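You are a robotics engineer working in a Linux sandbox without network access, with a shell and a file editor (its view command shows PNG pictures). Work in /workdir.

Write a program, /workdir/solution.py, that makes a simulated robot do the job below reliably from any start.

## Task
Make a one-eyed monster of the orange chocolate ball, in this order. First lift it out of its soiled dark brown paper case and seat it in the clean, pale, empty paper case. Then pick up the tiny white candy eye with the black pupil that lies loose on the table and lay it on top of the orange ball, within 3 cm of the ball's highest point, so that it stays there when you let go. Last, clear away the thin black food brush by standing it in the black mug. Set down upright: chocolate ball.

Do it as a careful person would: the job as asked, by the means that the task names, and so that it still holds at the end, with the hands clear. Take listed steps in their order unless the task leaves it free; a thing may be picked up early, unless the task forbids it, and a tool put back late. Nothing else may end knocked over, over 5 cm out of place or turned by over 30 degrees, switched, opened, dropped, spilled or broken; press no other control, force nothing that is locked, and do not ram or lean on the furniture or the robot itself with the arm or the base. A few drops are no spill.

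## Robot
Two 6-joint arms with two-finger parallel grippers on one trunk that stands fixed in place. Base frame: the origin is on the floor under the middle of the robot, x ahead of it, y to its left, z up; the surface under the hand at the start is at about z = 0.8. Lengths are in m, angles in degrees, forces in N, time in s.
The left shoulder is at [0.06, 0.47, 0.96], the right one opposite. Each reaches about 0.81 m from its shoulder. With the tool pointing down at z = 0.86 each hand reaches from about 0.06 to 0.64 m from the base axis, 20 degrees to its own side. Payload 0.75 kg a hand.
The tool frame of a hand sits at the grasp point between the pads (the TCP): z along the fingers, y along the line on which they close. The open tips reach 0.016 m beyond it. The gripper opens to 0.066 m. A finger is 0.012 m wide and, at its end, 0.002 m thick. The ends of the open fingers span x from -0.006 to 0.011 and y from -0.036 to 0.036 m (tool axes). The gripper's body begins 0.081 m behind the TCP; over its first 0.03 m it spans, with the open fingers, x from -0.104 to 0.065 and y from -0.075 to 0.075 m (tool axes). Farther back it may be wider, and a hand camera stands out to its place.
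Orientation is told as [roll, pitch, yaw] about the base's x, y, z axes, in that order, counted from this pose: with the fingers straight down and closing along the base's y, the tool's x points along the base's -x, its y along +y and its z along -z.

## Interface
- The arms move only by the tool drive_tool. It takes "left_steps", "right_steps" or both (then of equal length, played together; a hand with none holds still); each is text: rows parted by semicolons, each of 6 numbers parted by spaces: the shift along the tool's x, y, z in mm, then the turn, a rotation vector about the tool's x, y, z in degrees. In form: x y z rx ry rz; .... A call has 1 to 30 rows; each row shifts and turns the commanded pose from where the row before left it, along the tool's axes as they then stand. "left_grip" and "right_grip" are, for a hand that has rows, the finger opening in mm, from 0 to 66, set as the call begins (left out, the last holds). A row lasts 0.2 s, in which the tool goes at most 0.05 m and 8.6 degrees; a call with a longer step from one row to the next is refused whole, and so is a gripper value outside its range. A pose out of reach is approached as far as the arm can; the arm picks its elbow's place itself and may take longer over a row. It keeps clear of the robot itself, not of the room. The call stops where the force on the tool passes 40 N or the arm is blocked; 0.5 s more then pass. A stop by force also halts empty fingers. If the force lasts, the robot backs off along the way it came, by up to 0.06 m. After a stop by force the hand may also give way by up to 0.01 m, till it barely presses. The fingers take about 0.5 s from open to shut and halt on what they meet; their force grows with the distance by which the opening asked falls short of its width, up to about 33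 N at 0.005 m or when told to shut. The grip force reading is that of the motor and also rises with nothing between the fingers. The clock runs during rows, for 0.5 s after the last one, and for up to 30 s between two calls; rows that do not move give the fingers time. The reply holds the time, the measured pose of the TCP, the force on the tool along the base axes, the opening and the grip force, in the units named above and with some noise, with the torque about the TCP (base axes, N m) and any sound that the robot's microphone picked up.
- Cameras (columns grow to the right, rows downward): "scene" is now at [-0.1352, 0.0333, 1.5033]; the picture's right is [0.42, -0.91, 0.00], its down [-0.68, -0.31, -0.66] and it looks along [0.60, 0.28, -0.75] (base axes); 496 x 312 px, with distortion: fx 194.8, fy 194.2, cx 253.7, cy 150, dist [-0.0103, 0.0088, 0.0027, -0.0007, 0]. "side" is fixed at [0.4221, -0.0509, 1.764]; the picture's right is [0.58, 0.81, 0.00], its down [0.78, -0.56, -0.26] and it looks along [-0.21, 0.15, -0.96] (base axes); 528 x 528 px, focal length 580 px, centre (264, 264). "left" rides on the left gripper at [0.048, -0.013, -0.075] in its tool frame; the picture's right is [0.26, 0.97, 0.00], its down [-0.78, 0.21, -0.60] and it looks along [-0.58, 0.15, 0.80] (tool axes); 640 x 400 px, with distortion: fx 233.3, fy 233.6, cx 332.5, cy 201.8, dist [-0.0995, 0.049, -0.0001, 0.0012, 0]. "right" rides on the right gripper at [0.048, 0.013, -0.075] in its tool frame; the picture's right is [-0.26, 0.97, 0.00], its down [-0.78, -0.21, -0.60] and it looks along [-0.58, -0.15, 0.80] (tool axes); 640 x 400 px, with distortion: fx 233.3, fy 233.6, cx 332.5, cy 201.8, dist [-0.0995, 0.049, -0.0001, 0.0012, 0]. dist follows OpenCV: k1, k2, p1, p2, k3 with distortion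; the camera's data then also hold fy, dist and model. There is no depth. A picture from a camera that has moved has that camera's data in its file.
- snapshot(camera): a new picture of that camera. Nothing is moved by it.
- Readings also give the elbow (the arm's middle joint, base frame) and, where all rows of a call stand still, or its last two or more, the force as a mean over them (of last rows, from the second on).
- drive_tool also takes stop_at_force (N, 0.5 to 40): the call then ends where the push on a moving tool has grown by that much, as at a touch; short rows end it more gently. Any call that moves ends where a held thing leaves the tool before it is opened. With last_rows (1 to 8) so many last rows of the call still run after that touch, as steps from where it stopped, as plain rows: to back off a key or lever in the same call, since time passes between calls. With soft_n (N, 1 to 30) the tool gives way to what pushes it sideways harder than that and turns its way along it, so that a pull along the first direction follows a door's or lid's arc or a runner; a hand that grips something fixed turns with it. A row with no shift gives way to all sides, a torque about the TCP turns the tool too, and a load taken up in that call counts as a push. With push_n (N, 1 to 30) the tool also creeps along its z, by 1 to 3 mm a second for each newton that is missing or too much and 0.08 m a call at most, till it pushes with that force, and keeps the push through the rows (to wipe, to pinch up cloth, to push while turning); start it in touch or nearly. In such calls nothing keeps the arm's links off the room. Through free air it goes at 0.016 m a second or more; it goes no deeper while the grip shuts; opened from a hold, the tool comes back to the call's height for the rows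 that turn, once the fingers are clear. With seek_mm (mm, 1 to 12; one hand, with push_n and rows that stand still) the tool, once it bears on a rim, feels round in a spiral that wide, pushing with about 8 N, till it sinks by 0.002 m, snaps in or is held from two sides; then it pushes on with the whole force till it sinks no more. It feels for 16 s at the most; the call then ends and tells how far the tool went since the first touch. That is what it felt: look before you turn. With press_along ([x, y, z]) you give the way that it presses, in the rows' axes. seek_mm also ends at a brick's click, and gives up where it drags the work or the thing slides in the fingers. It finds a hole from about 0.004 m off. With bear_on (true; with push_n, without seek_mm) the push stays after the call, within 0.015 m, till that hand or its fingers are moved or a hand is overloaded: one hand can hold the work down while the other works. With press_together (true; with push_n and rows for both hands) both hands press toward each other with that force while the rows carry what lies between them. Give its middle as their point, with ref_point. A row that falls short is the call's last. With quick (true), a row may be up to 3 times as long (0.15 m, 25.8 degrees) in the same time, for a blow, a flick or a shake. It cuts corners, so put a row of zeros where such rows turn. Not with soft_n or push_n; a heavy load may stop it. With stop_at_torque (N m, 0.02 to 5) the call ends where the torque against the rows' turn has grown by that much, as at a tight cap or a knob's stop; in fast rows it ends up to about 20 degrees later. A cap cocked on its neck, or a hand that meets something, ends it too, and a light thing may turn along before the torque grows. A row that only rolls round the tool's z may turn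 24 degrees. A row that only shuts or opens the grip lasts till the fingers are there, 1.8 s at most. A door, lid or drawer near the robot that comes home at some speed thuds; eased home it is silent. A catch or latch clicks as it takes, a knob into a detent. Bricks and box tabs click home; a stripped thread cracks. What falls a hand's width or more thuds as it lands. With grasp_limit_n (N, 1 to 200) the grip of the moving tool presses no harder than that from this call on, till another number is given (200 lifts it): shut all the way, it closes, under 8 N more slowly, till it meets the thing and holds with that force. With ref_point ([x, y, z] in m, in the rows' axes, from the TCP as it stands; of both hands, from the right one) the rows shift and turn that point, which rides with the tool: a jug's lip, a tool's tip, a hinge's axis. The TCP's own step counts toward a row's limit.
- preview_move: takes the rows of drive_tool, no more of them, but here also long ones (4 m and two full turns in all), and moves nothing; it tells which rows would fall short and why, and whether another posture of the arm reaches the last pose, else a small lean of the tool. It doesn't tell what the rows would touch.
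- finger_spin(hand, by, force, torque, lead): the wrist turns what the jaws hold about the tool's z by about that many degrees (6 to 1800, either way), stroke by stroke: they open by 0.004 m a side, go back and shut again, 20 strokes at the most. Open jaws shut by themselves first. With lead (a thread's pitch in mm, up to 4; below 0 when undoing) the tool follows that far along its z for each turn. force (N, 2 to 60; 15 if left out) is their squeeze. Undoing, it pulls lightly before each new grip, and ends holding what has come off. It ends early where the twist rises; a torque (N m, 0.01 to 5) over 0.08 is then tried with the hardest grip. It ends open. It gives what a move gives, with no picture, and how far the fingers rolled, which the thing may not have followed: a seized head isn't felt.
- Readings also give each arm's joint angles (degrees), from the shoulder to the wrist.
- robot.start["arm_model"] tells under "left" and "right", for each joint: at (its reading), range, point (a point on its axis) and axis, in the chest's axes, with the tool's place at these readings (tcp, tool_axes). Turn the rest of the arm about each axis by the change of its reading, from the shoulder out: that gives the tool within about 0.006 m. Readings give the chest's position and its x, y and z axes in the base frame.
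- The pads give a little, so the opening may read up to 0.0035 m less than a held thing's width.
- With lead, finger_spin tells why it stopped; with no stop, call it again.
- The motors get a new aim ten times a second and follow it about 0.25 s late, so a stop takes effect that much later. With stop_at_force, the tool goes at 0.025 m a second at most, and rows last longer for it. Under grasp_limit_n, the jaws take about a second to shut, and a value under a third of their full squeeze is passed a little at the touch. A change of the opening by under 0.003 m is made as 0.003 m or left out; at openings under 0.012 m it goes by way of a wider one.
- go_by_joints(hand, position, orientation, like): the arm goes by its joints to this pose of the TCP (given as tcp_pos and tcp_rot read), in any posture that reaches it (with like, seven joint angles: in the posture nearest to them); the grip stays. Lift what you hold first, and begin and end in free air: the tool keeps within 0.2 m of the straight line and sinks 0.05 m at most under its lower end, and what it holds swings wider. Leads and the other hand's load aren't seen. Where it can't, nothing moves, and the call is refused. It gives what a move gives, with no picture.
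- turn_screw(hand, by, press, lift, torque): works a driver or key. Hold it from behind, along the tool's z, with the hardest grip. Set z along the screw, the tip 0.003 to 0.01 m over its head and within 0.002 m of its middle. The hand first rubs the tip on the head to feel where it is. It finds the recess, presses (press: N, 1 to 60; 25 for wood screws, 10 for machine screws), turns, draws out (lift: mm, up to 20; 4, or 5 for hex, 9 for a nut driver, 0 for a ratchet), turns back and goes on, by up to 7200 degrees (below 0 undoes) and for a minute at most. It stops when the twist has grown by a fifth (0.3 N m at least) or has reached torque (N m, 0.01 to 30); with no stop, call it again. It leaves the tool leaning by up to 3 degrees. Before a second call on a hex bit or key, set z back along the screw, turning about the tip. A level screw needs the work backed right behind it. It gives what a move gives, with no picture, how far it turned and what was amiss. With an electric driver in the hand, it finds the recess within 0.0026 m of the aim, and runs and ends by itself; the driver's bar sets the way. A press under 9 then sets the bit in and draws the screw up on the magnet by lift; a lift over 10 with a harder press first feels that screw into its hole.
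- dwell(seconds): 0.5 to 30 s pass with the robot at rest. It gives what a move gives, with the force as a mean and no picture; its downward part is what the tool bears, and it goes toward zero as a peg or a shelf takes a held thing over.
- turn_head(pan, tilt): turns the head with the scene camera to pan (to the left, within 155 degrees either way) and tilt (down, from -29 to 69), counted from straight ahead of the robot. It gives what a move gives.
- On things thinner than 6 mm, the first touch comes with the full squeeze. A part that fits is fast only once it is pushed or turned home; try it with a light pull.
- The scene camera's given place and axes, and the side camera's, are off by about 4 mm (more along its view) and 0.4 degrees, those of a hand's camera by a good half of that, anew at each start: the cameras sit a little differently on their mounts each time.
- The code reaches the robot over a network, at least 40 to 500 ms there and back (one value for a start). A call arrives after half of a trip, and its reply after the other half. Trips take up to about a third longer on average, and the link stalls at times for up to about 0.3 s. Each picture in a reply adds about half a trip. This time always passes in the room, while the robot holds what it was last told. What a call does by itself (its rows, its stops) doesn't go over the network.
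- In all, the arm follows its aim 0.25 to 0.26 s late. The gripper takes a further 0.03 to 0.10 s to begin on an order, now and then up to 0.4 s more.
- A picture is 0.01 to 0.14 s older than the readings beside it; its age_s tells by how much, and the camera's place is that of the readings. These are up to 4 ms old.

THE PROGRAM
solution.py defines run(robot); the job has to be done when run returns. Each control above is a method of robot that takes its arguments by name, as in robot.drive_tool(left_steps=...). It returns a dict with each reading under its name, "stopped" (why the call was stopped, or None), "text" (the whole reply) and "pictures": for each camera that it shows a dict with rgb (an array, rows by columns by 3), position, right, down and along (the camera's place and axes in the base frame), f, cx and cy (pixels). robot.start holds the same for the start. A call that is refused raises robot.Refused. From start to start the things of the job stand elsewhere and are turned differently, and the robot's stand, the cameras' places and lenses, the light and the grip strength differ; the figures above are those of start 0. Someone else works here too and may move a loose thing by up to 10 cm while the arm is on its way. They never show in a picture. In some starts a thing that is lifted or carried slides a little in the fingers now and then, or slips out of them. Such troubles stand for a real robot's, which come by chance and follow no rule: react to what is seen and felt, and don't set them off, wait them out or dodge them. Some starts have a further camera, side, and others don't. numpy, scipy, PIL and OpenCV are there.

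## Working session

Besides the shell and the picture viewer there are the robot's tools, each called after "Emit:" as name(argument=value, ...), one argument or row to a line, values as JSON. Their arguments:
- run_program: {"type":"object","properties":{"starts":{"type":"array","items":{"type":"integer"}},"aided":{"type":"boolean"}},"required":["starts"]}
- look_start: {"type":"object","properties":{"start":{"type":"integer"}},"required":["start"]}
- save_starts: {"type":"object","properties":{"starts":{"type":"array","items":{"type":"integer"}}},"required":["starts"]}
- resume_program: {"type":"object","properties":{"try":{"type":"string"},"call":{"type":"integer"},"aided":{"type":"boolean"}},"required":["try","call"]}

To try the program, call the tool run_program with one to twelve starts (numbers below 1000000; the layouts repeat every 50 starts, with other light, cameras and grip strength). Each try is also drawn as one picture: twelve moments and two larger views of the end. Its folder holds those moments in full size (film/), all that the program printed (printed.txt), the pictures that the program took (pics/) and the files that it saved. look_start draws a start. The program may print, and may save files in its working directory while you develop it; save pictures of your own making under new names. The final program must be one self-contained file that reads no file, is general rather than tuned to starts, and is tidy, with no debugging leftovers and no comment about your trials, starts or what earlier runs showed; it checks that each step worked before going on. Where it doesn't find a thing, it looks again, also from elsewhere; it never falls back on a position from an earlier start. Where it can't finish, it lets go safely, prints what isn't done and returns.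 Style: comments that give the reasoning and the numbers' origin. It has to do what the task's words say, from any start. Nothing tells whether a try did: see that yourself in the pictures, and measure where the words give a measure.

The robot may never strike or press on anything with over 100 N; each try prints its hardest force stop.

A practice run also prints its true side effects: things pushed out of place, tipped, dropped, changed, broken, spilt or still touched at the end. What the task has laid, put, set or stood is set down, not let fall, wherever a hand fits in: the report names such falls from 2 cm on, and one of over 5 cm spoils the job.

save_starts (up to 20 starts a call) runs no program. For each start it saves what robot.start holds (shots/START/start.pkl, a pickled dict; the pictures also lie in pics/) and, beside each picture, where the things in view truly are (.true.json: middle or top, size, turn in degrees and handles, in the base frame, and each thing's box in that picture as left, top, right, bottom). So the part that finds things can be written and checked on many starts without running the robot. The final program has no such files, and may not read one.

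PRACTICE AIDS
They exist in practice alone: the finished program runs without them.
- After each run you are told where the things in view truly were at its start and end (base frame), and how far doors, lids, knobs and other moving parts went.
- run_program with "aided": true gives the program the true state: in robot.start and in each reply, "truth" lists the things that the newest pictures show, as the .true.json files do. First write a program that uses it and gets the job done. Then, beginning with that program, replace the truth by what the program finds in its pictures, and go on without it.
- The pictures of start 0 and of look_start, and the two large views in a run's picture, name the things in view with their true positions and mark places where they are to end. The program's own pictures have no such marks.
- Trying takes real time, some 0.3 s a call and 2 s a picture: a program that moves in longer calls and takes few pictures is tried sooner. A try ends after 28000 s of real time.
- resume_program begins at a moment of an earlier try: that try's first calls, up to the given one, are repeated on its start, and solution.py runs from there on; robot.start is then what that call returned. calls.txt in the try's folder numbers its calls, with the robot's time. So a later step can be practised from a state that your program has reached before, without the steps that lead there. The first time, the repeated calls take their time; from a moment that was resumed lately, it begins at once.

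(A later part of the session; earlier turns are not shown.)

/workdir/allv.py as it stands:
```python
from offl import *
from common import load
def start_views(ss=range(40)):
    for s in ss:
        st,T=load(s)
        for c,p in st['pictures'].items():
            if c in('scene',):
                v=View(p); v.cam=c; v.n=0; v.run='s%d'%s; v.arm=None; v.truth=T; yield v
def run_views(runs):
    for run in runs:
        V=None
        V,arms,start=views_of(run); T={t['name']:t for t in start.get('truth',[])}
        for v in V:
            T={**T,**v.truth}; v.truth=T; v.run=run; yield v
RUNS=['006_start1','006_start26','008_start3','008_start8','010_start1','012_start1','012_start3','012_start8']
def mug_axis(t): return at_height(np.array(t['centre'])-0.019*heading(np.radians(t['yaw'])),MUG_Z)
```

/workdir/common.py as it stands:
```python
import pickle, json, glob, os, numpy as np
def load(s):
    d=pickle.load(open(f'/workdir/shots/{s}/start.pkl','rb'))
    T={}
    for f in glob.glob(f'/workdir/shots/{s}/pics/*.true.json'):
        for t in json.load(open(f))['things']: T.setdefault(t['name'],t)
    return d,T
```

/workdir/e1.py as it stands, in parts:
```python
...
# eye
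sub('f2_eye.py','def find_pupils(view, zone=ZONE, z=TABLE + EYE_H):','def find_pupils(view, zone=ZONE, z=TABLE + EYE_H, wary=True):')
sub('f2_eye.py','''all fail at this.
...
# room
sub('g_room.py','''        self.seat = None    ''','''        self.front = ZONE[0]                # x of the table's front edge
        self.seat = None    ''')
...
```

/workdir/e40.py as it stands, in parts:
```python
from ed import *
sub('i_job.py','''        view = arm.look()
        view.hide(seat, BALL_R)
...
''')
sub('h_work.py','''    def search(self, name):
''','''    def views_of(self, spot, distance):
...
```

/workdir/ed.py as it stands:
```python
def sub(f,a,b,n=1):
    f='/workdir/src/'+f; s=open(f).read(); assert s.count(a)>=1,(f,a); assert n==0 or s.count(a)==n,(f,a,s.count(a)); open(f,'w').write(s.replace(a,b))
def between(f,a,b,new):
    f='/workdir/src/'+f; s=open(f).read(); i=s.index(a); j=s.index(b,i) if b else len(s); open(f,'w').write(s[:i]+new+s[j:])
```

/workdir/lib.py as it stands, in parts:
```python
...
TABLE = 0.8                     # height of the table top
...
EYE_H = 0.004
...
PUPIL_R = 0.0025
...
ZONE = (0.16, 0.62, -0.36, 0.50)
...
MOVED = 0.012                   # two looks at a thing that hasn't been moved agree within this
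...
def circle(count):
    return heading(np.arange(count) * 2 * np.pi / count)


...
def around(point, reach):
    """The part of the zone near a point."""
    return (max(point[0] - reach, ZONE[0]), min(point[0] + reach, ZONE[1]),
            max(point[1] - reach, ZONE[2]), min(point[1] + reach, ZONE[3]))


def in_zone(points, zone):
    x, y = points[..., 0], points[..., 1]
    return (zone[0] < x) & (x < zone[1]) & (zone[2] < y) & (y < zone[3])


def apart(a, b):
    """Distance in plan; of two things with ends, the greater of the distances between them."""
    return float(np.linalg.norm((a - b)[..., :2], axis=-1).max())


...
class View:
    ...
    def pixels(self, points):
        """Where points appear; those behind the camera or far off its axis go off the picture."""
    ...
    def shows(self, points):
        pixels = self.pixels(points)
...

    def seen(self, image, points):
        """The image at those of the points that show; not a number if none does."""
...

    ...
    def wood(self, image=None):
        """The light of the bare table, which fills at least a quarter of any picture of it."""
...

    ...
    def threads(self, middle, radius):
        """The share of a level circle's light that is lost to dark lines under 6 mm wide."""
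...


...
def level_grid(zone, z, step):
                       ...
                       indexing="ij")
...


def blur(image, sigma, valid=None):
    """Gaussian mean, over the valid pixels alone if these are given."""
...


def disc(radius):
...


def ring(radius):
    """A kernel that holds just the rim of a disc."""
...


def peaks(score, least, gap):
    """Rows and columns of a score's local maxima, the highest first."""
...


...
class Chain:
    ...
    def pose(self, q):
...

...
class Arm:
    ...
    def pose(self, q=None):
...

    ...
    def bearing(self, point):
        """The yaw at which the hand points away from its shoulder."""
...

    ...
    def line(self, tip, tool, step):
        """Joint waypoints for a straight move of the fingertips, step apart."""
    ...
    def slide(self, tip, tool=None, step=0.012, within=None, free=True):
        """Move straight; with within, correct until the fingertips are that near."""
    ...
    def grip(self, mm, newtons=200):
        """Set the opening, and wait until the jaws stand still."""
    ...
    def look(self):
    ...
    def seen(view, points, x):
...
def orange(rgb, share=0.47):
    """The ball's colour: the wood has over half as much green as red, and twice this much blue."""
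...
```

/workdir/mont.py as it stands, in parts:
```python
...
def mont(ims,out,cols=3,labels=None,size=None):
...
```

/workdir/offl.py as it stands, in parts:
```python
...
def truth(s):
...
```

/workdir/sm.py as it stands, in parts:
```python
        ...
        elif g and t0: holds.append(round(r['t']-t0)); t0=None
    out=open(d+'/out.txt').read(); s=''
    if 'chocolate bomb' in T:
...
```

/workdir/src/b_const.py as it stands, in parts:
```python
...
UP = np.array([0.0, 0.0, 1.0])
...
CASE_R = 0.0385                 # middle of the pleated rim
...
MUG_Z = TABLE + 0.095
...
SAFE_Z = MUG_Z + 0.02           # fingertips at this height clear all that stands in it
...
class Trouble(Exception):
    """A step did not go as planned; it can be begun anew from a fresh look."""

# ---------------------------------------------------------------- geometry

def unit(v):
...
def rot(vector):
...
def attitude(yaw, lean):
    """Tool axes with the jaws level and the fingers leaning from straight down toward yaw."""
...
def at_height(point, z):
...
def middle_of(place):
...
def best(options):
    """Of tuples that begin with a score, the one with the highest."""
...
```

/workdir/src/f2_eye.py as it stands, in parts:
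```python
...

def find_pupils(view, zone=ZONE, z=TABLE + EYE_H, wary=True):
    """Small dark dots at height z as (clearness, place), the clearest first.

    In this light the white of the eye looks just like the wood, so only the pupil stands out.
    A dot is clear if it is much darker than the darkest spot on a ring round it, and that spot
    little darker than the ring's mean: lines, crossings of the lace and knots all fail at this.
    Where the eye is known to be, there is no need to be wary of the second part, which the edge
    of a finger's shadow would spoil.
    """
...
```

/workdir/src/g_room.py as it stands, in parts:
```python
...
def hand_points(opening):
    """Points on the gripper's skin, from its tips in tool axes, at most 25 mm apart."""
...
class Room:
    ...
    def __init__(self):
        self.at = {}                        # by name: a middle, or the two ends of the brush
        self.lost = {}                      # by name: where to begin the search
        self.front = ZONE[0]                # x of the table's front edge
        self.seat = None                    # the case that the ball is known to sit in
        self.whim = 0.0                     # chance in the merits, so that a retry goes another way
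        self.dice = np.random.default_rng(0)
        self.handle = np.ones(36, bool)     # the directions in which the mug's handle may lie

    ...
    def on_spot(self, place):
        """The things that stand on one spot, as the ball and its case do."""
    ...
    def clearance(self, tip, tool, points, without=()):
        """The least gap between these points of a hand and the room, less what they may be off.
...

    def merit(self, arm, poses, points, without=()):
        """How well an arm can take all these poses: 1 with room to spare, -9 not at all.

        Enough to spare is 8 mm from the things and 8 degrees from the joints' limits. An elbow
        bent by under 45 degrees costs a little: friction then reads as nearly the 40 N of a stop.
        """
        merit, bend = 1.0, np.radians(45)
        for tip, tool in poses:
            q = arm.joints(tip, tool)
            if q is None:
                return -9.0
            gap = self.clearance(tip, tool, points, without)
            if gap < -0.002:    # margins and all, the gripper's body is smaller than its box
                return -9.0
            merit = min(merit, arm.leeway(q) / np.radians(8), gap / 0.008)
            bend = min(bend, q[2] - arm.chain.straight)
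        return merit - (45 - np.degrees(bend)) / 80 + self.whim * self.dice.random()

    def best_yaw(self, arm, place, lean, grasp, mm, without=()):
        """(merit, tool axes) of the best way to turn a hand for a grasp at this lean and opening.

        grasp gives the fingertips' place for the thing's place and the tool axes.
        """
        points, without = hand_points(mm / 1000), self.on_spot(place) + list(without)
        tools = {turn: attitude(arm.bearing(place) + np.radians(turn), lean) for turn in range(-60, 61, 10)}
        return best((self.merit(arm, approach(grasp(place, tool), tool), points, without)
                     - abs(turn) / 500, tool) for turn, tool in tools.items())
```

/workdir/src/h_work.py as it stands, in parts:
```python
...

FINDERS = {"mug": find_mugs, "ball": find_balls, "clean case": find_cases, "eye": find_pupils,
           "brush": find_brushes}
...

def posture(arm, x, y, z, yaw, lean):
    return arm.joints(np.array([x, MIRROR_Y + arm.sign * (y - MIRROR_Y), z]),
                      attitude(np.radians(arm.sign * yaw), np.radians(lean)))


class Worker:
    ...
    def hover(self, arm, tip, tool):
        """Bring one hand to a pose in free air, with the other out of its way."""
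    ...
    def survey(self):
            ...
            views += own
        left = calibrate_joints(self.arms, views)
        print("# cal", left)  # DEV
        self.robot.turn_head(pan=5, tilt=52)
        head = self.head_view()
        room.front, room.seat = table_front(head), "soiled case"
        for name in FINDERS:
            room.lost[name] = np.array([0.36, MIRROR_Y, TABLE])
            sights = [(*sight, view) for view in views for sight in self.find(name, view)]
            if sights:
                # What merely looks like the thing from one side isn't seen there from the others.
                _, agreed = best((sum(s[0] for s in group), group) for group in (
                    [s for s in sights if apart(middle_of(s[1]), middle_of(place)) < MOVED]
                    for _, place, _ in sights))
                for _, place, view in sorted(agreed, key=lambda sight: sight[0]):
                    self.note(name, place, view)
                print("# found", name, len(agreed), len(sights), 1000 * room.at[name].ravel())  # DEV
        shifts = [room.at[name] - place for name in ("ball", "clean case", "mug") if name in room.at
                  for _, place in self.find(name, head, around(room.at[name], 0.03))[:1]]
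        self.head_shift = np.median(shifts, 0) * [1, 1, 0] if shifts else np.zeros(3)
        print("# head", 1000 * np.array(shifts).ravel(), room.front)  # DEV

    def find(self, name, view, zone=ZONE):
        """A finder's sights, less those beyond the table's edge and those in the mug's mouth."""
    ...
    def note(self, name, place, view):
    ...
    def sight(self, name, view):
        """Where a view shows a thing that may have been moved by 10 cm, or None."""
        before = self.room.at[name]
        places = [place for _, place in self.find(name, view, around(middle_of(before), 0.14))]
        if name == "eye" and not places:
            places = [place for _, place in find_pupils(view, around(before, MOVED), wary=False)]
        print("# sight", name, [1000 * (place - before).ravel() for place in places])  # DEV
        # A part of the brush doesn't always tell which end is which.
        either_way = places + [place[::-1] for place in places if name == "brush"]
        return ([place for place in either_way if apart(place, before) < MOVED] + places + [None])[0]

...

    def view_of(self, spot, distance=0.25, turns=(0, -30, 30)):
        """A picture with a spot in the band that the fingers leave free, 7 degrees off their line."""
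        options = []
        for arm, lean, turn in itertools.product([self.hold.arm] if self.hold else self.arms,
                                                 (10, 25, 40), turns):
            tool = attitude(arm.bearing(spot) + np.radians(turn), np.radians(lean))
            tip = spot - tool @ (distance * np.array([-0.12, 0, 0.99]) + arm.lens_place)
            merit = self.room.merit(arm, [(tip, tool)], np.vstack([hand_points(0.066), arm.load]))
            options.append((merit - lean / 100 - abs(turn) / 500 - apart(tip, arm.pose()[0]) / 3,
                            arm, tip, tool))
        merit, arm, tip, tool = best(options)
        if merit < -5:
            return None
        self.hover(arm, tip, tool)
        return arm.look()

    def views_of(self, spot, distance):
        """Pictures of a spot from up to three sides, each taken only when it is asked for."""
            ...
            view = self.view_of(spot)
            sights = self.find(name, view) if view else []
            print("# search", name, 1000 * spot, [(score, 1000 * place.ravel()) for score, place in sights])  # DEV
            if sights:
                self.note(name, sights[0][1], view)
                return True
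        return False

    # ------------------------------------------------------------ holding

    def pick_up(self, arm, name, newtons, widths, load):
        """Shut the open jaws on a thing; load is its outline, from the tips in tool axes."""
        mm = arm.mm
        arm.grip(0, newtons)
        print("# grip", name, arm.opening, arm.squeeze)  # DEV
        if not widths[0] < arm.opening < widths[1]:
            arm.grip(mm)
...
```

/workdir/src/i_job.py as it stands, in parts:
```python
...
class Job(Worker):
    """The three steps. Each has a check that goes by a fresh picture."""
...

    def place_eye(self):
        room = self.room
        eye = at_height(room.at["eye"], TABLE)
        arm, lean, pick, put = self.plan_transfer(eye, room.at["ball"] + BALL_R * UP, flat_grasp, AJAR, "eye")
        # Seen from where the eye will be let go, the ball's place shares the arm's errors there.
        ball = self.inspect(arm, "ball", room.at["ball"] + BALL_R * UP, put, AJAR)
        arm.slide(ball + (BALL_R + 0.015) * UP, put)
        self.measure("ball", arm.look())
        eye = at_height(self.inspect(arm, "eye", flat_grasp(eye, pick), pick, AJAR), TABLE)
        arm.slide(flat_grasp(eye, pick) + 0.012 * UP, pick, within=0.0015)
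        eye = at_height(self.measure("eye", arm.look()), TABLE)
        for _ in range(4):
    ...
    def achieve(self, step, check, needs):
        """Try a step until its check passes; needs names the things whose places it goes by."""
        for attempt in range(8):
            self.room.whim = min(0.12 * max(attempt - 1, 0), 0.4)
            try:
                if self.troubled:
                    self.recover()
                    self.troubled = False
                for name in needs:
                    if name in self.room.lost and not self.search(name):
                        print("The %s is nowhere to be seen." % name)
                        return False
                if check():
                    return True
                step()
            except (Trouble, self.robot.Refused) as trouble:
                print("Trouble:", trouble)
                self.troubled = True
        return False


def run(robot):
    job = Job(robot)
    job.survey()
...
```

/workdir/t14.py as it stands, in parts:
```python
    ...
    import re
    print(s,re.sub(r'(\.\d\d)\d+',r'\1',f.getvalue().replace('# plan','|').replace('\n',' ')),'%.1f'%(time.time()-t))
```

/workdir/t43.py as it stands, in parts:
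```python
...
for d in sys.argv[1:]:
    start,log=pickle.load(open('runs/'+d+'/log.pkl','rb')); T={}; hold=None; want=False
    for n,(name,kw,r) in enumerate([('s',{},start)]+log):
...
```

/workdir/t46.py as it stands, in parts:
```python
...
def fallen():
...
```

```bash
cd /workdir; cat > e41.py <<'E'
from ed import *
between('f2_eye.py','def find_pupils',None,'''def find_dots(view, zone, z, radius, wary):
    """Dark dots of about this radius at height z as (clearness, place), the clearest first.

    A dot is clear if it is much darker than the darkest spot on a ring round it, and, to a wary
    look, that spot little darker than the ring's mean: lines and crossings of the lace fail at this.
    """
    grid = level_grid(zone, z, radius / 5)
    plan, valid = view.plan(view.grey, grid)
    plan, kernel = blur(plan, 1.2) * valid, ring(8)
    darkest = cv2.erode(plan, kernel, borderValue=0)
    mean = cv2.filter2D(plan, -1, kernel / kernel.sum()) + 1
    clearness = (darkest - plan - wary * (mean - darkest)) / mean
    # A dot has to be 3 px across, and on something light: shadows take away up to two thirds.
    clearness *= valid & (np.linalg.norm(grid - view.place, axis=-1) < view.f * radius / 1.4)
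    clearness *= mean > 0.22 * view.wood()
    dots = []
    for r, c in peaks(clearness, 0.14, 10):
        window = np.s_[r - 7:r + 8, c - 7:c + 8]
        weight = np.maximum(darkest[r, c] + plan[r, c] - 2 * plan[window], 0) * disc(7)
        place = np.tensordot(weight, grid[window], 2) / weight.sum()
        # Threads that run outward from the dot count against it.
        dots.append((clearness[r, c] - 3 * wary * view.threads(place, 3.2 * radius), place))
    return sorted((dot for dot in dots if dot[0] > 0.14), key=lambda dot: -dot[0])


def find_backs(view, zone, z, wary):
    """Even, pale discs of the eye's size at height z as (clearness, place), the clearest first."""
    step = 0.0008
    grid = level_grid(np.add(zone, [-0.011, 0.011, -0.011, 0.011]), z, step)
    rgb, valid = view.plan(view.rgb, grid)
    red, green, blue = np.moveaxis(blur(rgb, 0.8) + 5, -1, 0)
    pale = np.log(green + 2 * blue) - 0.6 * np.log(red)     # sugar has a tenth more of it than wood
    inner, outer, beyond = (np.array([np.roll(pale, -np.round(radius / step * way[:2]).astype(int), (0, 1))
                                      for way in circle(12)]) for radius in (0.0036, 0.007, 0.0104))
    rise = np.clip(inner - outer, -0.1, 0.12)
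    # A patch of light on the wood goes on fading beyond the edge, and a highlight is uneven.
    fading, uneven = np.clip(outer - beyond, 0, 0.1).mean(0), np.vstack([inner, pale[None]]).std(0)
    clearness = rise.mean(0) - uneven - (rise.std(0) + fading + uneven) * (1 if wary else 0.3)
    clearness *= cv2.erode(valid.astype(np.uint8), disc(10 if wary else 4), borderValue=0) * in_zone(grid, zone)
    clearness *= (np.linalg.norm(grid - view.place, axis=-1) < 0.3) & (red + green > 0.3 * view.wood())
    return [(clearness[r, c], grid[r, c]) for r, c in peaks(clearness * ~orange(rgb), 0.025, 10)]


def find_eyes(view, zone=ZONE, z=TABLE + EYE_H, wary=True):
    """The eye by its pupil or, failing that, by its white back, which is faint in this light.

    Where it is known to be, there is no need to be wary, which a finger's shadow would spoil.
    """
    return find_dots(view, zone, z, PUPIL_R, wary) + find_backs(view, zone, z, wary)


def find_blots(view, zone=ZONE):
    """Dark blots: knots in the wood, but also an eye on its edge, with its shaded face and shadow."""
    return find_dots(view, zone, TABLE + 0.003, 0.007, False)


''')
sub('h_work.py','"eye": find_pupils','"eye": find_eyes')
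sub('h_work.py','find_pupils(view, around(before, MOVED), wary=False)','find_eyes(view, around(before, MOVED), wary=False)')
sub('i_job.py','find_pupils','find_eyes',2)
E
python e41.py; cat > t52.py <<'E'
from t46 import *
V,arms,start=views_of('017_start19')
marks=[p for v in [v for v in V if v.arm][:14] for s,p in find_blots(v)]
print(len(marks))
for v in fallen():
    if v.run!='017_start19': continue
    b=[(round(float(s),2),(1000*p[:2]).astype(int).tolist(),int(1000*apart(p,v.eye))) for s,p in find_blots(v) if min(apart(p,m) for m in marks)>0.01]
    if b or v.shows(v.eye[None])[0]: print(v.n,'%.2f'%np.linalg.norm(v.eye-v.place),v.shows(v.eye[None])[0],b[:5])
E
timeout 550 python t52.py
```

```text
427
156 0.24 False [(0.29, [422, -78], 121), (0.26, [411, -98], 109), (0.21, [441, -84], 139), (0.16, [606, 175], 407)]
158 0.24 False [(0.24, [422, -78], 121), (0.2, [441, -84], 139), (0.16, [438, 42], 193)]
160 0.22 False [(0.26, [411, -97], 109), (0.23, [422, -78], 121), (0.19, [441, -84], 139), (0.16, [609, -158], 314)]
162 0.26 True [(0.21, [301, -92], 2), (0.15, [441, -84], 139)]
164 0.24 False [(0.16, [423, -77], 122)]
166 0.25 False [(0.28, [423, -76], 122), (0.26, [413, -96], 111), (0.22, [442, -83], 140)]
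170 0.26 True [(0.23, [299, -94], 2)]
172 0.27 True [(0.2, [586, 52], 320), (0.19, [441, -85], 139)]
175 0.40 False [(0.15, [605, 345], 534)]
183 0.42 True [(0.21, [301, -98], 3), (0.19, [423, -141], 130), (0.14, [582, -294], 343)]
186 0.28 True [(0.21, [301, -95], 0), (0.19, [589, 51], 322), (0.18, [424, -79], 123), (0.16, [442, -85], 140)]
197 0.43 True [(0.28, [501, -298], 284), (0.15, [579, -295], 342), (0.15, [471, -105], 170), (0.14, [520, -292], 294)]
200 0.34 True [(0.3, [300, -92], 3)]
203 0.44 False [(0.18, [603, 35], 328)]
208 0.36 False [(0.37, [426, -76], 125), (0.34, [442, -87], 140), (0.18, [423, -109], 122), (0.14, [575, 201], 403)]
210 0.39 False [(0.2, [443, -84], 142)]
212 0.38 False [(0.3, [582, 43], 312), (0.24, [584, 123], 356), (0.16, [429, -111], 128), (0.16, [180, -316], 252), (0.15, [444, -85], 142)]
219 0.53 False [(0.21, [572, 258], 444), (0.2, [606, 77], 349), (0.18, [501, 160], 323), (0.15, [608, 359], 548)]
225 0.53 False [(0.19, [606, 346], 536)]
227 0.57 True [(0.16, [418, -77], 118), (0.16, [501, -209], 230), (0.14, [429, -149], 138)]
```

```bash
cd /workdir; cat > e42.py <<'E'
from ed import *
sub('f2_eye.py','''    return find_dots(view, zone, TABLE + 0.003, 0.007, False)
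''','''    return [(clearness, place) for clearness, place in find_dots(view, zone, TABLE + 0.003, 0.007, False)
            if view.threads(place, 0.012) < 0.04]       # not on the lace
''')
sub('h_work.py','''def posture(arm''','''def agreed(sights):
    """Of (score, place, view), the group on one spot with the highest sum, the clearest last.

    What merely looks like a thing from one side isn't seen there from the others.
    """
    groups = [[sight for sight in sights if apart(middle_of(sight[1]), middle_of(place)) < MOVED]
              for _, place, _ in sights]
    group = max(groups, key=lambda group: sum(sight[0] for sight in group), default=[])
    return sorted(group, key=lambda sight: sight[0])


def posture(arm''')
between('h_work.py','''            sights = [(*sight, view) for view in views''','''        shifts = [''','''            for _, place, view in agreed([(*sight, view) for view in views for sight in self.find(name, view)]):
                self.note(name, place, view)
            print("# found", name, 1000 * room.at.get(name, UP).ravel())  # DEV
        room.knots = np.array([place for view in views for _, place in find_blots(view)]).reshape(-1, 3)
''')
sub('g_room.py','''        self.whim = 0.0 ''','''        self.knots = np.empty((0, 3))       # the dark blots that the table had from the start
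        self.whim = 0.0 ''')
between('h_work.py','    def view_of(self','    # ------------------------------------------------------------ holding','''    def view_of(self, spot, distance=0.25, yaw=None):
        """A picture with a spot in the band that the fingers leave free, 7 degrees off their line.

        It is taken from about that yaw, else from the side of a shoulder; None if no hand can.
        """
        options = []
        for arm, lean, turn in itertools.product([self.hold.arm] if self.hold else self.arms,
                                                 (10, 25, 40), (0, -30, 30)):
            facing = arm.bearing(spot) if yaw is None else np.radians(yaw)
            tool = attitude(facing + np.radians(turn), np.radians(lean))
            tip = spot - tool @ (distance * np.array([-0.12, 0, 0.99]) + arm.lens_place)
            merit = self.room.merit(arm, [(tip, tool)], np.vstack([hand_points(0.066), arm.load]))
            options.append((merit - lean / 100 - abs(turn) / 500 - apart(tip, arm.pose()[0]) / 3,
                            arm, tip, tool))
        merit, arm, tip, tool = best(options)
        if merit < -5:
            return None
        self.hover(arm, tip, tool)
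        return arm.look()

    def views_of(self, spot, distance):
        """Pictures of a spot from several sides, each taken only when it is asked for."""
        return filter(None, (self.view_of(spot, distance, yaw) for yaw in (None, 0, 110, -110)))

    def search(self, name):
        """Look for a lost thing: where it was last, outward over the zone, and behind the cases."""
        room, views = self.room, []
        hint = at_height(room.lost[name], MUG_Z if name == "mug" else TABLE)
        # The free band covers 0.12 by 0.3 m of the table; each place comes into several pictures.
        spots = level_grid(np.add(ZONE, [0.04, 0, 0.06, 0]), hint[2], 0.08)[:, ::2].reshape(-1, 3)
        for view in itertools.chain(
                self.views_of(hint, 0.22),
                filter(None, map(self.view_of, sorted(spots, key=lambda spot: apart(spot, hint)))),
                *(self.views_of(at_height(room.at[case], TABLE), 0.2) for case in CASES if case in room.at)):
            sights = self.find(name, view)
            print("# search", name, [(score, 1000 * place.ravel()) for score, place in sights])  # DEV
            if sights:
                self.note(name, sights[0][1], view)
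                return
            views.append(view)
            if name == "eye":
                self.topple_eye(views)
        raise Missing("the %s is nowhere to be seen" % name)

    def topple_eye(self, views):
        """If three views show a new blot, take it for the eye on its edge and push it over."""
        room, view = self.room, views[-1]
        view.blots = [(score, place, view) for score, place in find_blots(view)
                      if (np.linalg.norm(room.knots - place, axis=1) > 0.008).all()
                      and room.shows(place, view) and place[0] > room.front]
        blots = agreed([blot for view in views for blot in view.blots])
        print("# blots", [(score, 1000 * place[:2]) for score, place, _ in view.blots])  # DEV
        if len(blots) >= 3:
            place = room.lost["eye"] = at_height(np.mean([blot[1] for blot in blots], 0), TABLE + 0.006)
            # Pushed along its plane it would only roll, so the way is drawn anew each time.
            ways = room.dice.permutation(circle(12))
            self.nudge([(place - 0.022 * way, place + 0.003 * way) for way in ways if way[0] > -0.1])
            raise Trouble("the eye stood on its edge")

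    def nudge(self, strokes, without=()):
        """Draw the shut fingertips slowly along the first of these level strokes that has room."""
        for first, last in strokes:
            options = []
            for arm, turn in itertools.product(self.arms, range(-60, 61, 20)):
                tool = attitude(arm.bearing(first) + np.radians(turn), np.radians(10))
                poses = [(at_height(place, z), tool) for place in (first, last) for z in (first[2], SAFE_Z)]
                options.append((self.room.merit(arm, poses, hand_points(0), without) - abs(turn) / 500, arm, tool))
            merit, arm, tool = best(options)
            if merit > -5:
                self.hover(arm, at_height(first, SAFE_Z), tool)
                arm.grip(0, 8)
                arm.slide(first + 0.02 * UP, tool, within=0.002)
                arm.slide(first, tool, step=0.004, within=0.002)
                arm.slide(last, tool, step=0.003, free=False)
                arm.slide(last + 0.01 * unit(first - last) + 0.01 * UP, tool, step=0.004, free=False)
                return arm.rise(0.045)
        raise Trouble("there is no room for a nudge")

''')
sub('h_work.py','''FINDERS = {''','''CASES = ("clean case", "soiled case")
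FINDERS = {''')
sub('b_const.py','''# ---------------------------------------------------------------- geometry''','''class Missing(Exception):
    """A thing doesn't show from anywhere, so trying again is of no use."""


# ---------------------------------------------------------------- geometry''')
sub('g_room.py','''    def merit(self''','''    def shows(self, place, view):
        """Whether no thing stands between a place and a camera."""
        points = np.linspace(0, 0.12, 25)[:, None] * unit(view.place - place)
        return self.clearance(place, np.eye(3), points) > -0.004

    def merit(self''')
sub('g_room.py','''        points, without = hand_points(mm / 1000), self.on_spot(place) + list(without)
''','''        # The camera's line of sight to the fingertips has to be free, too.
        points = np.vstack([hand_points(mm / 1000), np.linspace(0, 1, 8)[:, None] * arm.lens_place])
        without = self.on_spot(place) + list(without)
''')
sub('i_job.py','''                    if name in self.room.lost and not self.search(name):
                        print("The %s is nowhere to be seen." % name)
                        return False
''','''                    if name in self.room.lost:
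                        self.search(name)
''')
sub('i_job.py','''                self.troubled = True
        return False
''','''                self.troubled = True
            except Missing as missing:
                print("Giving up:", missing)
                break
        return False
''')
sub('i_job.py','range(8)','range(12)')
sub('i_job.py','''    def place_eye(self):
        room = self.room
        eye = at_height(room.at["eye"], TABLE)
''','''    def free_eye(self):
        """If the eye has rolled under a case's rim, where no finger gets, shift the case a little."""
        room, eye = self.room, self.room.at["eye"]
        for name in CASES:
            # At 60 mm from a case's axis the open fingers have room from most sides.
            if apart(room.at[name], eye) < 0.052:
                case, push = room.at[name], 0.062 - apart(room.at[name], eye)
                out = unit(at_height(eye - case, 0))
                # The tips pass over the eye; where they meet the rim, the fingers are 15 mm thick.
                touch = at_height(case, TABLE + 0.016) + (CASE_R + 0.0075) * out
                self.nudge([(touch + 0.012 * out, touch - push * out)], room.on_spot(case) + ["eye"])
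                for moved in room.on_spot(case):
                    room.at[moved] = room.at[moved] - push * out

    def place_eye(self):
        room = self.room
        self.free_eye()
        eye = at_height(room.at["eye"], TABLE)
''')
E
python e42.py && cat > x3.py <<'E'


# test hook: the first DROPS carries let the eye fall on purpose
_carry = Job.carry_low
def _drop(self, arm, tip, tool):
    k = self.__dict__.setdefault('drops', 0)
    if k >= 3:
        return _carry(self, arm, tip, tool)
    self.drops += 1
    rng = np.random.default_rng(int(abs(tip[0] * 1e6)) + k)
    way = unit(at_height(arm.pose()[0] - tip, 0)) @ rot(UP * rng.uniform(-0.6, 0.6))
    self.hover(arm, tip + rng.uniform(0.025, 0.065) * way + 0.004 * UP, tool @ rot([rng.uniform(-0.1, 0.1), rng.uniform(-0.3, 0.2), 0]))
    arm.grip(24); arm.grip(0)
    raise Trouble('TEST drop')
Job.carry_low = _drop
E
./build.sh src/z_dev.py x3.py && python -c "import solution" && echo ok
```

```text
ok
```

Emit:
run_program(
  starts=[2,6,9,11],
  aided=true,
)

```text
start 2: the program ran to its end; ended at 715 s after 374 calls; force stops 0; side effects: none; picture: runs/019_start2/film.png
truly, at the start (base frame, m): chocolate bomb middle [0.48, -0.09, 0.833], turned -90.0 degrees; paper case middle [0.472, 0.062, 0.814], turned 48.0 degrees; candy eye middle [0.359, -0.075, 0.802], turned 108.0 degrees; food brush middle [0.388, 0.076, 0.803], turned -91.0 degrees; mug middle [0.443, 0.227, 0.847], turned -153.0 degrees; soiled paper case middle [0.48, -0.09, 0.814], turned -90.0 degrees
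truly, at the end (base frame, m): chocolate bomb middle [0.458, 0.054, 0.833], turned -74.0 degrees; paper case middle [0.458, 0.052, 0.814], turned 43.0 degrees; candy eye middle [0.165, 0.028, 0.048], turned -71.0 degrees; food brush middle [0.388, 0.076, 0.803], turned -91.0 degrees; mug middle [0.443, 0.227, 0.847], turned -153.0 degrees; round piping nozzle middle [0.572, -0.394, 0.814], turned -4.0 degrees; round-tip piping bag middle [0.569, -0.488, 0.82]; soiled paper case middle [0.48, -0.09, 0.814], turned -90.0 degrees; remote off button middle [0.616, 0.57, 0.815], slid to -0.0 (shut 0.0, open 0.002); grass piping nozzle middle [0.651, -0.394, 0.814], turned -177.0 degrees; candle remote middle [0.63, 0.57, 0.807], turned -90.0 degrees; remote on button middle [0.651, 0.57, 0.815], slid to -0.0 (shut 0.0, open 0.002); left table drawer middle [0.521, 0.37, 0.683], slid to 0.0 (shut 0.0, open 0.36); right table drawer middle [0.521, -0.27, 0.683], slid to 0.0 (shut 0.0, open 0.36)
truly, parts that move: right table drawer slides from 0 (shut) to 360 (open) mm: 0 at the start, 0 to 0 on the way, 0 at the end; left table drawer slides from 0 (shut) to 360 (open) mm: 0 at the start, 0 to 0 on the way, 0 at the end; remote on button slides from 0 (shut) to 2 (open) mm: -0 at the start, -0 to -0 on the way, -0 at the end; remote off button slides from 0 (shut) to 2 (open) mm: -0 at the start, -0 to -0 on the way, -0 at the end; string lights switch slides from -12 (shut) to 0 (open) mm: -0 at the start, -0 to -0 on the way, -0 at the end; dial turns from 0 (shut) to 355 (open) degrees: 0 at the start, 0 to 0 on the way, 0 at the end
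 91 Trouble: TEST drop
124 Trouble: TEST drop
153 Trouble: the right arm doesn't reach
195 Trouble: the right arm was stopped: stopped in row 10 (right hand): the held thing left the tool; the commanded pose is now the measured one
211 Trouble: the eye isn't where it was
232 Trouble: the eye isn't where it was
328 Trouble: there is no room for a nudge
362 Trouble: neither hand can take the eye to its place
365 Trouble: neither hand can take the eye to its place
367 Trouble: neither hand can take the eye to its place
369 Trouble: neither hand can take the eye to its place
371 Trouble: neither hand can take the eye to its place
371 Not done: place_eye

start 6: the program ran to its end; ended at 425 s after 238 calls; force stops 0; side effects: none; picture: runs/019_start6/film.png
truly, at the start (base frame, m): chocolate bomb middle [0.48, -0.04, 0.833], turned -90.0 degrees; paper case middle [0.448, 0.076, 0.814], turned -179.0 degrees; candy eye middle [0.316, 0.109, 0.802], turned 76.0 degrees; food brush middle [0.354, 0.205, 0.803], turned -91.0 degrees; mug middle [0.478, 0.257, 0.847], turned -74.0 degrees; round-tip piping bag middle [0.569, -0.438, 0.82]; teaspoon middle [0.63, -0.62, 0.807], turned 0.0 degrees; soiled paper case middle [0.48, -0.04, 0.814], turned -90.0 degrees; grass-tip piping bag middle [0.652, -0.438, 0.821]; round piping nozzle middle [0.572, -0.344, 0.814], turned -4.0 degrees; left eye of the bomb middle [0.705, 0.11, 0.866], turned -79.0 degrees
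truly, at the end (base frame, m): chocolate bomb middle [0.449, 0.077, 0.833], turned -81.0 degrees; paper case middle [0.448, 0.076, 0.814], turned -179.0 degrees; candy eye middle [0.452, 0.075, 0.867], turned 32.0 degrees; food brush middle [0.48, 0.263, 0.869], turned -46.0 degrees; mug middle [0.478, 0.257, 0.847], turned -74.0 degrees; round piping nozzle middle [0.572, -0.344, 0.814], turned -4.0 degrees; round-tip piping bag middle [0.569, -0.438, 0.82]; grass piping nozzle middle [0.651, -0.344, 0.814], turned -177.0 degrees; soiled paper case middle [0.48, -0.04, 0.814], turned -90.0 degrees; grass-tip piping bag middle [0.652, -0.438, 0.821]; remote off button middle [0.616, 0.62, 0.815], slid to -0.0 (shut 0.0, open 0.002); left table drawer middle [0.521, 0.42, 0.683], slid to 0.0 (shut 0.0, open 0.36)
truly, parts that move: remote off button slides from 0 (shut) to 2 (open) mm: -0 at the start, -0 to -0 on the way, -0 at the end; left table drawer slides from 0 (shut) to 360 (open) mm: 0 at the start, 0 to 0 on the way, 0 at the end; right table drawer slides from 0 (shut) to 360 (open) mm: 0 at the start, 0 to 0 on the way, 0 at the end; remote on button slides from 0 (shut) to 2 (open) mm: -0 at the start, -0 to -0 on the way, -0 at the end
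 79 Trouble: the eye isn't where it was
108 Trouble: TEST drop
138 Trouble: TEST drop
171 Trouble: TEST drop

start 9: the program ran to its end; ended at 1178 s after 540 calls; force stops 0; side effects: none; picture: runs/019_start9/film.png
truly, at the start (base frame, m): chocolate bomb middle [0.43, -0.09, 0.833], turned -90.0 degrees; paper case middle [0.407, 0.074, 0.814], turned -72.0 degrees; candy eye middle [0.244, -0.076, 0.802], turned -97.0 degrees; food brush middle [0.293, 0.12, 0.803], turned -127.0 degrees; mug middle [0.331, 0.291, 0.847], turned 86.0 degrees; soiled paper case middle [0.43, -0.09, 0.814], turned -90.0 degrees; left eye of the bomb middle [0.655, 0.06, 0.866], turned -79.0 degrees
truly, at the end (base frame, m): chocolate bomb middle [0.397, 0.073, 0.833], turned -75.0 degrees; paper case middle [0.398, 0.071, 0.814], turned -69.0 degrees; candy eye middle [0.373, 0.102, 0.802], turned -102.0 degrees; food brush middle [0.293, 0.12, 0.803], turned -127.0 degrees; mug middle [0.331, 0.291, 0.847], turned 86.0 degrees; round piping nozzle middle [0.522, -0.394, 0.814], turned -4.0 degrees; round-tip piping bag middle [0.519, -0.488, 0.82]; soiled paper case middle [0.43, -0.09, 0.814], turned -90.0 degrees; grass piping nozzle middle [0.601, -0.394, 0.814], turned -177.0 degrees; candle remote middle [0.58, 0.57, 0.807], turned -90.0 degrees; grass-tip piping bag middle [0.602, -0.488, 0.821]; right table drawer middle [0.471, -0.27, 0.683], slid to 0.0 (shut 0.0, open 0.36); left table drawer middle [0.471, 0.37, 0.683], slid to 0.0 (shut 0.0, open 0.36); sponge middle [0.545, 0.72, 0.816]
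truly, parts that move: right table drawer slides from 0 (shut) to 360 (open) mm: 0 at the start, 0 to 0 on the way, 0 at the end; left table drawer slides from 0 (shut) to 360 (open) mm: 0 at the start, 0 to 0 on the way, 0 at the end; remote off button slides from 0 (shut) to 2 (open) mm: -0 at the start, -0 to -0 on the way, -0 at the end; remote on button slides from 0 (shut) to 2 (open) mm: -0 at the start, -0 to -0 on the way, -0 at the end; string lights switch slides from -12 (shut) to 0 (open) mm: -0 at the start, -0 to -0 on the way, -0 at the end; dial turns from 0 (shut) to 355 (open) degrees: 0 at the start, 0 to 0 on the way, 0 at the end
 90 Trouble: TEST drop
111 Trouble: the eye stood on its edge
155 Trouble: the eye stood on its edge
185 Trouble: the eye isn't where it was
226 Trouble: the eye stood on its edge
251 Trouble: the eye stood on its edge
298 Trouble: TEST drop
332 Trouble: the eye isn't where it was
386 Trouble: the eye stood on its edge
442 Trouble: there is no room for a nudge
481 Trouble: the eye stood on its edge
533 Trouble: TEST drop
533 Not done: place_eye

start 11: the program ran to its end; ended at 1437 s after 571 calls; force stops 0; side effects: none; picture: runs/019_start11/film.png
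truly, at the start (base frame, m): chocolate bomb middle [0.48, -0.04, 0.833], turned -90.0 degrees; paper case middle [0.439, 0.071, 0.814], turned -55.0 degrees; food brush middle [0.349, 0.226, 0.803], turned 48.0 degrees; mug middle [0.484, 0.306, 0.847], turned 76.0 degrees; soiled paper case middle [0.48, -0.04, 0.814], turned -90.0 degrees
truly, at the end (base frame, m): chocolate bomb middle [0.439, 0.071, 0.833], turned -85.0 degrees; paper case middle [0.439, 0.071, 0.814], turned -55.0 degrees; candy eye middle [0.406, 0.072, 0.802], turned -130.0 degrees; food brush middle [0.349, 0.226, 0.803], turned 48.0 degrees; mug middle [0.484, 0.306, 0.847], turned 76.0 degrees; round piping nozzle middle [0.572, -0.344, 0.814], turned -4.0 degrees; round-tip piping bag middle [0.569, -0.438, 0.82]; grass piping nozzle middle [0.651, -0.344, 0.814], turned -177.0 degrees; grass-tip piping bag middle [0.652, -0.438, 0.821]; soiled paper case middle [0.48, -0.04, 0.814], turned -90.0 degrees; remote off button middle [0.616, 0.62, 0.815], slid to -0.0 (shut 0.0, open 0.002); left table drawer middle [0.521, 0.42, 0.683], slid to 0.0 (shut 0.0, open 0.36)
truly, parts that move: remote off button slides from 0 (shut) to 2 (open) mm: -0 at the start, -0 to -0 on the way, -0 at the end; left table drawer slides from 0 (shut) to 360 (open) mm: 0 at the start, 0 to 0 on the way, 0 at the end; right table drawer slides from 0 (shut) to 360 (open) mm: 0 at the start, 0 to 0 on the way, 0 at the end; remote on button slides from 0 (shut) to 2 (open) mm: -0 at the start, -0 to -0 on the way, -0 at the end; string lights switch slides from -12 (shut) to 0 (open) mm: -0 at the start, -0 to -0 on the way, -0 at the end
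 86 Trouble: TEST drop
170 Trouble: there is no room for a nudge
228 Trouble: there is no room for a nudge
282 Trouble: there is no room for a nudge
340 Trouble: there is no room for a nudge
406 Trouble: there is no room for a nudge
474 Trouble: there is no room for a nudge
567 Giving up: the eye is nowhere to be seen
567 Not done: place_eye
```

```bash
cd /workdir; cat > ev.py <<'E'
# ev.py RUN [a b]: eye story, merged from the truth and the program's prints
import sys,pickle,re,numpy as np
d='runs/'+sys.argv[1]; a=int(sys.argv[2]) if len(sys.argv)>2 else 0; b=int(sys.argv[3]) if len(sys.argv)>3 else 9999
start,log=pickle.load(open(d+'/log.pkl','rb')); T={}; L=[]; last={}
for n,(name,kw,r) in enumerate([('s',{},start)]+log):
    if not isinstance(r,dict): continue
    for t in r.get('truth',[]): T[t['name']]=t
    for k,s in (('candy eye','EYE'),('paper case','CASE'),('soiled paper case','SOILED'),('food brush','BRUSH')):
        if k in T:
            c=np.r_[np.array(T[k]['centre'])*1000,T[k]['tilt']]
            if k in last and (np.abs(c-last[k])[:3].max()>3 or abs(c[3]-last[k][3])>25):
                L.append((n,'%s %s'%(s,c.astype(int).tolist())+(' d%s'%[int(np.linalg.norm(c[:2]-1000*np.array(T[j]['centre'][:2]))) for j in ('paper case','soiled paper case')] if s=='EYE' else ''))); last[k]=c
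            last.setdefault(k,c)
for l in open(d+'/out.txt'):
    l=re.sub(r'np.float\d+|array|[(),]','',l.strip()); l=re.sub(r'(\.\d\d)\d+',r'\1',re.sub(r'\s+',' ',l)); l=re.sub(r'(\d\d)\.\d*',r'\1',l)
    if re.search(r'Trouble|Giving|search eye \[\d|sight eye|grip eye|plan eye|eye on|eye miss'+('|blots \[\d' if len(sys.argv)>4 else ''),l): L.append((int(l.split()[0]),l.split(' ',1)[1].replace('# ','')[:70]))
print(' | '.join('%d %s'%x for x in sorted(L,key=lambda x:x[0]) if a<=x[0]<=b))
E
for s in 2 6 9; do python -W ignore ev.py 019_start$s 88; echo; done; python -W ignore ev.py 019_start11 85 172 b
```

```text
88 grip eye 0.00 8.5 | 89 EYE [457, 45, 875, 4] d[23, 136] | 90 EYE [432, -7, 802, 180] d[81, 95] | 91 Trouble: TEST drop | 101 search eye [0.04 [433 -7.8 804 ]] | 101 plan eye left 14 0.79 | 108 sight eye [[-1.4 -0.6 0. ]] | 111 sight eye [[-4.02 3.46 0. ]] | 119 eye miss [ 0.76 -0.88 -0.2 ] 801 0.20 | 121 grip eye 0.00 12 | 122 EYE [450, 11, 876, 174] d[57, 105] | 123 EYE [449, 11, 802, 180] d[57, 105] | 124 Trouble: TEST drop | 132 search eye [0.06 [449 13 804]] | 132 plan eye right 35 0.50 | 140 sight eye [[ 0.2 -1.4 0. ]] | 144 sight eye [[1. 2.6 0. ]] | 151 eye miss [ 2.39 -1.08 -1.67] 803 0.08 | 152 EYE [444, 15, 802, 180] d[55, 111] | 153 grip eye 0.00 9.4 | 153 Trouble: the right arm doesn't reach | 155 EYE [448, 14, 811, 180] d[55, 108] | 158 EYE [449, 13, 806, 180] d[55, 107] | 161 EYE [449, 14, 802, 180] d[54, 108] | 167 plan eye right 29 0.64 | 174 sight eye [[0.2 1. 0. ]] | 177 sight eye [[1. 1.8 0. ]] | 184 eye miss [ 5.63 0.91 -3.25] 803 0.08 | 192 eye miss [-1.04 -0.8 0.6 ] 802 0.09 | 194 grip eye 0.00 12 | 195 EYE [188, 30, 477, 37] d[285, 315] | 195 Trouble: the right arm was stopped: stopped in row 10 right hand: the  | 196 EYE [144, 28, 98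, 175] d[328, 356] | 199 EYE [165, 28, 48, 0] d[308, 336] | 203 eye on ball [] | 205 eye on ball [] | 208 eye on ball [] | 211 eye on ball [] | 211 Trouble: the eye isn't where it was | 216 search eye [0.18 [498 93 804 ]] | 222 CASE [458, 52, 814, 0] | 224 plan eye left 14 -0.02 | 232 sight eye [] | 232 Trouble: the eye isn't where it was | 309 CASE [885, -440, 818, 0] | 310 CASE [458, 52, 814, 0] | 313 CASE [885, -440, 818, 0] | 315 CASE [458, 52, 814, 0] | 328 Trouble: there is no room for a nudge | 362 search eye [0.02 [584 97 804 ]] | 362 plan eye right 10 -9.10 | 362 Trouble: neither hand can take the eye to its place | 365 plan eye right 10 -9.10 | 365 Trouble: neither hand can take the eye to its place | 367 plan eye right 10 -9.10 | 367 Trouble: neither hand can take the eye to its place | 369 plan eye right 10 -9.10 | 369 Trouble: neither hand can take the eye to its place | 371 plan eye right 10 -9.10 | 371 Trouble: neither hand can take the eye to its place

92 sight eye [[-0.2 -0.51 -0. ]] | 96 sight eye [[-0.64 0.55 -0. ]] | 103 eye miss [ 0.92 -0.33 -0.16] 799 0.18 | 105 grip eye 0.00 13 | 106 EYE [422, 83, 872, 17] d[26, 135] | 107 EYE [384, 92, 802, 0] d[65, 163] | 108 Trouble: TEST drop | 116 search eye [0.34 [386 87 804 ]] | 116 plan eye left 10 0.95 | 123 sight eye [[-0.69 -0.11 0. ]] | 126 sight eye [[-0.14 0.41 -0. ]] | 133 eye miss [ 0.21 -0.82 -0.04] 799 0.40 | 135 grip eye 0.00 14 | 136 EYE [407, 78, 874, 7] d[41, 138] | 137 EYE [343, 95, 802, 0] d[106, 192] | 138 Trouble: TEST drop | 148 search eye [0.44 [345 91 804 ]] | 148 plan eye left 10 1.06 | 155 sight eye [[-1.21 -0.25 -0. ]] | 158 sight eye [[-0.46 0.6 0. ]] | 166 eye miss [ 0.63 -0.23 -0.11] 799 0.38 | 168 grip eye 0.00 10 | 169 EYE [390, 80, 875, 4] d[58, 150] | 170 EYE [390, 81, 802, 0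] d[58, 150] | 171 Trouble: TEST drop | 179 search eye [0.27 [392 76 804 ]] | 179 plan eye left 20 1.07 | 186 sight eye [[-0.34 0.21 -0. ]] | 189 sight eye [[0.01 0.18 0. ] [-9.4 -8.6 0. ]] | 195 eye miss [-0.02 -0.01 0.01] 799 0.44 | 197 grip eye 0.00 8.6 | 198 EYE [448, 78, 867, 1] d[2, 122] | 201 EYE [452, 75, 867, 5] d[4, 118] | 204 eye on ball [0.36 [ 1.42 -0.72 4. ]] | 221 BRUSH [481, 266, 992, 68] | 223 BRUSH [483, 267, 894, 68] | 224 BRUSH [482, 267, 882, 68] | 226 BRUSH [483, 267, 878, 68] | 231 BRUSH [480, 263, 869, 68]

88 EYE [375, 23, 876, 8] d[60, 125] | 89 EYE [359, 24, 805, 103] d[68, 134] | 90 Trouble: TEST drop | 109 EYE [366, 28, 805, 104] d[61, 134] | 111 Trouble: the eye stood on its edge | 153 EYE [360, 35, 805, 104] d[60, 143] | 155 Trouble: the eye stood on its edge | 169 search eye [0.16 [432 35 804 ]] | 174 CASE [393, 85, 814, 0] | 176 plan eye right 29 0.64 | 185 sight eye [] | 185 Trouble: the eye isn't where it was | 224 EYE [369, 29, 805, 103] d[60, 133] | 226 Trouble: the eye stood on its edge | 249 EYE [376, 37, 802, 180] d[50, 138] | 251 Trouble: the eye stood on its edge | 256 search eye [0.05 [373 37 804 ]] | 263 CASE [398, 99, 814, 0] | 265 plan eye right 25 0.79 | 274 sight eye [[ 1.8 -0.6 0. ]] | 277 sight eye [[0.2 1.8 0. ]] | 284 eye miss [ 3.56 -0.17 -1.66] 803 0.03 | 293 eye miss [ 2.1 -1.39 -0.98] 803 0.04 | 295 grip eye 0.00 11 | 296 EYE [362, 54, 872, 167] d[58, 159] | 297 EYE [371, 130, 802, 0] d[40, 227] | 298 Trouble: TEST drop | 317 search eye [0.14 [443 83 804 ]] | 322 CASE [383, 105, 814, 0] | 324 plan eye left 10 0.12 | 332 sight eye [] | 332 Trouble: the eye isn't where it was | 384 CASE [835, -440, 818, 0] | 386 Trouble: the eye stood on its edge | 387 CASE [382, 105, 814, 0] | 390 CASE [835, -440, 818, 0] | 396 CASE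 [382, 105, 814, 0] | 398 CASE [835, -440, 818, 0] | 400 CASE [382, 105, 814, 0] | 402 CASE [835, -440, 818, 0] | 404 CASE [382, 105, 814, 0] | 442 Trouble: there is no room for a nudge | 450 CASE [835, -440, 818, 0] | 452 CASE [382, 105, 814, 0] | 454 CASE [835, -440, 818, 0] | 458 CASE [382, 105, 814, 0] | 481 Trouble: the eye stood on its edge | 495 search eye [0.17 [370 127 804 ]] | 500 CASE [398, 71, 814, 0] | 502 plan eye left 10 1.06 | 510 sight eye [[-0.03 2.26 -0. ]] | 513 sight eye [[ 0.38 -0.43 -0. ]] | 520 eye miss [ 3.53 -0.53 -0.62] 801 0.52 | 528 eye miss [-0.51 -0.3 0.09] 801 0.29 | 529 EYE [364, 129, 802, 0] d[67, 228] | 530 grip eye 0.00 12 | 531 EYE [370, 105, 876, 12] d[44, 204] | 532 EYE [373, 102, 802, 0] d[39, 200] | 533 Trouble: TEST drop

85 EYE [406, 72, 802, 180] d[33, 134] | 86 Trouble: TEST drop | 138 blots [0.19 [569 67] 0.19 [597 39] 0.18 [553 -1.65] 0.17 [555 104] 0.1 | 148 blots [0.17 [608 145] 0.15 [554 103]] | 157 blots [0.20 [592 137] 0.17 [585 114] 0.16 [593 90] 0.16 [569 76]] | 162 blots [0.31 [600 -77]] | 163 CASE [885, -390, 818, 0] | 165 CASE [439, 71, 814, 0] | 166 blots [0.23 [ 571 -126 ] 0.23 [545 49] 0.23 [599 -79] 0.20 [ 549 -103] | 167 CASE [885, -390, 818, 0] | 169 CASE [439, 71, 814, 0] | 170 blots [0.23 [ 570 -126] 0.20 [580 11] 0.20 [569 66] 0.19 [ 603 -135] 0 | 170 Trouble: there is no room for a nudge
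```

```bash
cd /workdir; cat > t53.py <<'E'
from allv import *
keep=[]
for run,a,b in (('019_start11',86,170),('019_start11',474,567),('019_start9',298,320),('019_start9',333,386),('019_start9',482,496),('019_start9',90,105),('019_start9',156,170),('019_start2',200,216),('019_start2',233,328),('016_start13',96,125)):
  if not keep or keep[-1].run!=run:
    VV=list(run_views([run]))
    for v in VV: v.rgb=v.rgb.astype(np.uint8); v.grey=None; v.arm=None
  for v in VV:
    if v.cam=='scene' or not a<=v.n<=b: continue
    v.eye=np.array(v.truth['candy eye']['centre']); v.tilt=v.truth['candy eye']['tilt']; keep.append(v)
pickle.dump(keep,open('fallen2.pkl','wb')); print(len(keep))
ims=[];lab=[]
for run,a,b in (('019_start11',86,600),('019_start9',298,320),('016_start13',96,125)):
  vs=[v for v in keep if v.run==run and a<=v.n<=b and v.shows(v.eye[None])[0] and np.linalg.norm(v.eye-v.place)<0.3]
  for v in vs[:12 if '11' in run else 6]:
        d=np.linalg.norm(v.eye-v.place); c=v.pixels(v.eye); r=v.f*0.03/d
        im=cv2.getRectSubPix(v.rgb,(int(2*r),int(2*r)),tuple(map(float,c))).astype(np.float32)
        ims.append(cv2.resize(np.clip(im*[1.2,1.6,2.6],0,255).astype(np.uint8),(200,200),interpolation=cv2.INTER_CUBIC)); lab.append('%s:%d %.2f'%(run[-2:],v.n,d))
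mont(ims,'pics/a.png',6,labels=lab,size=(200,200))
E
timeout 570 python t53.py
```

```text
161
```

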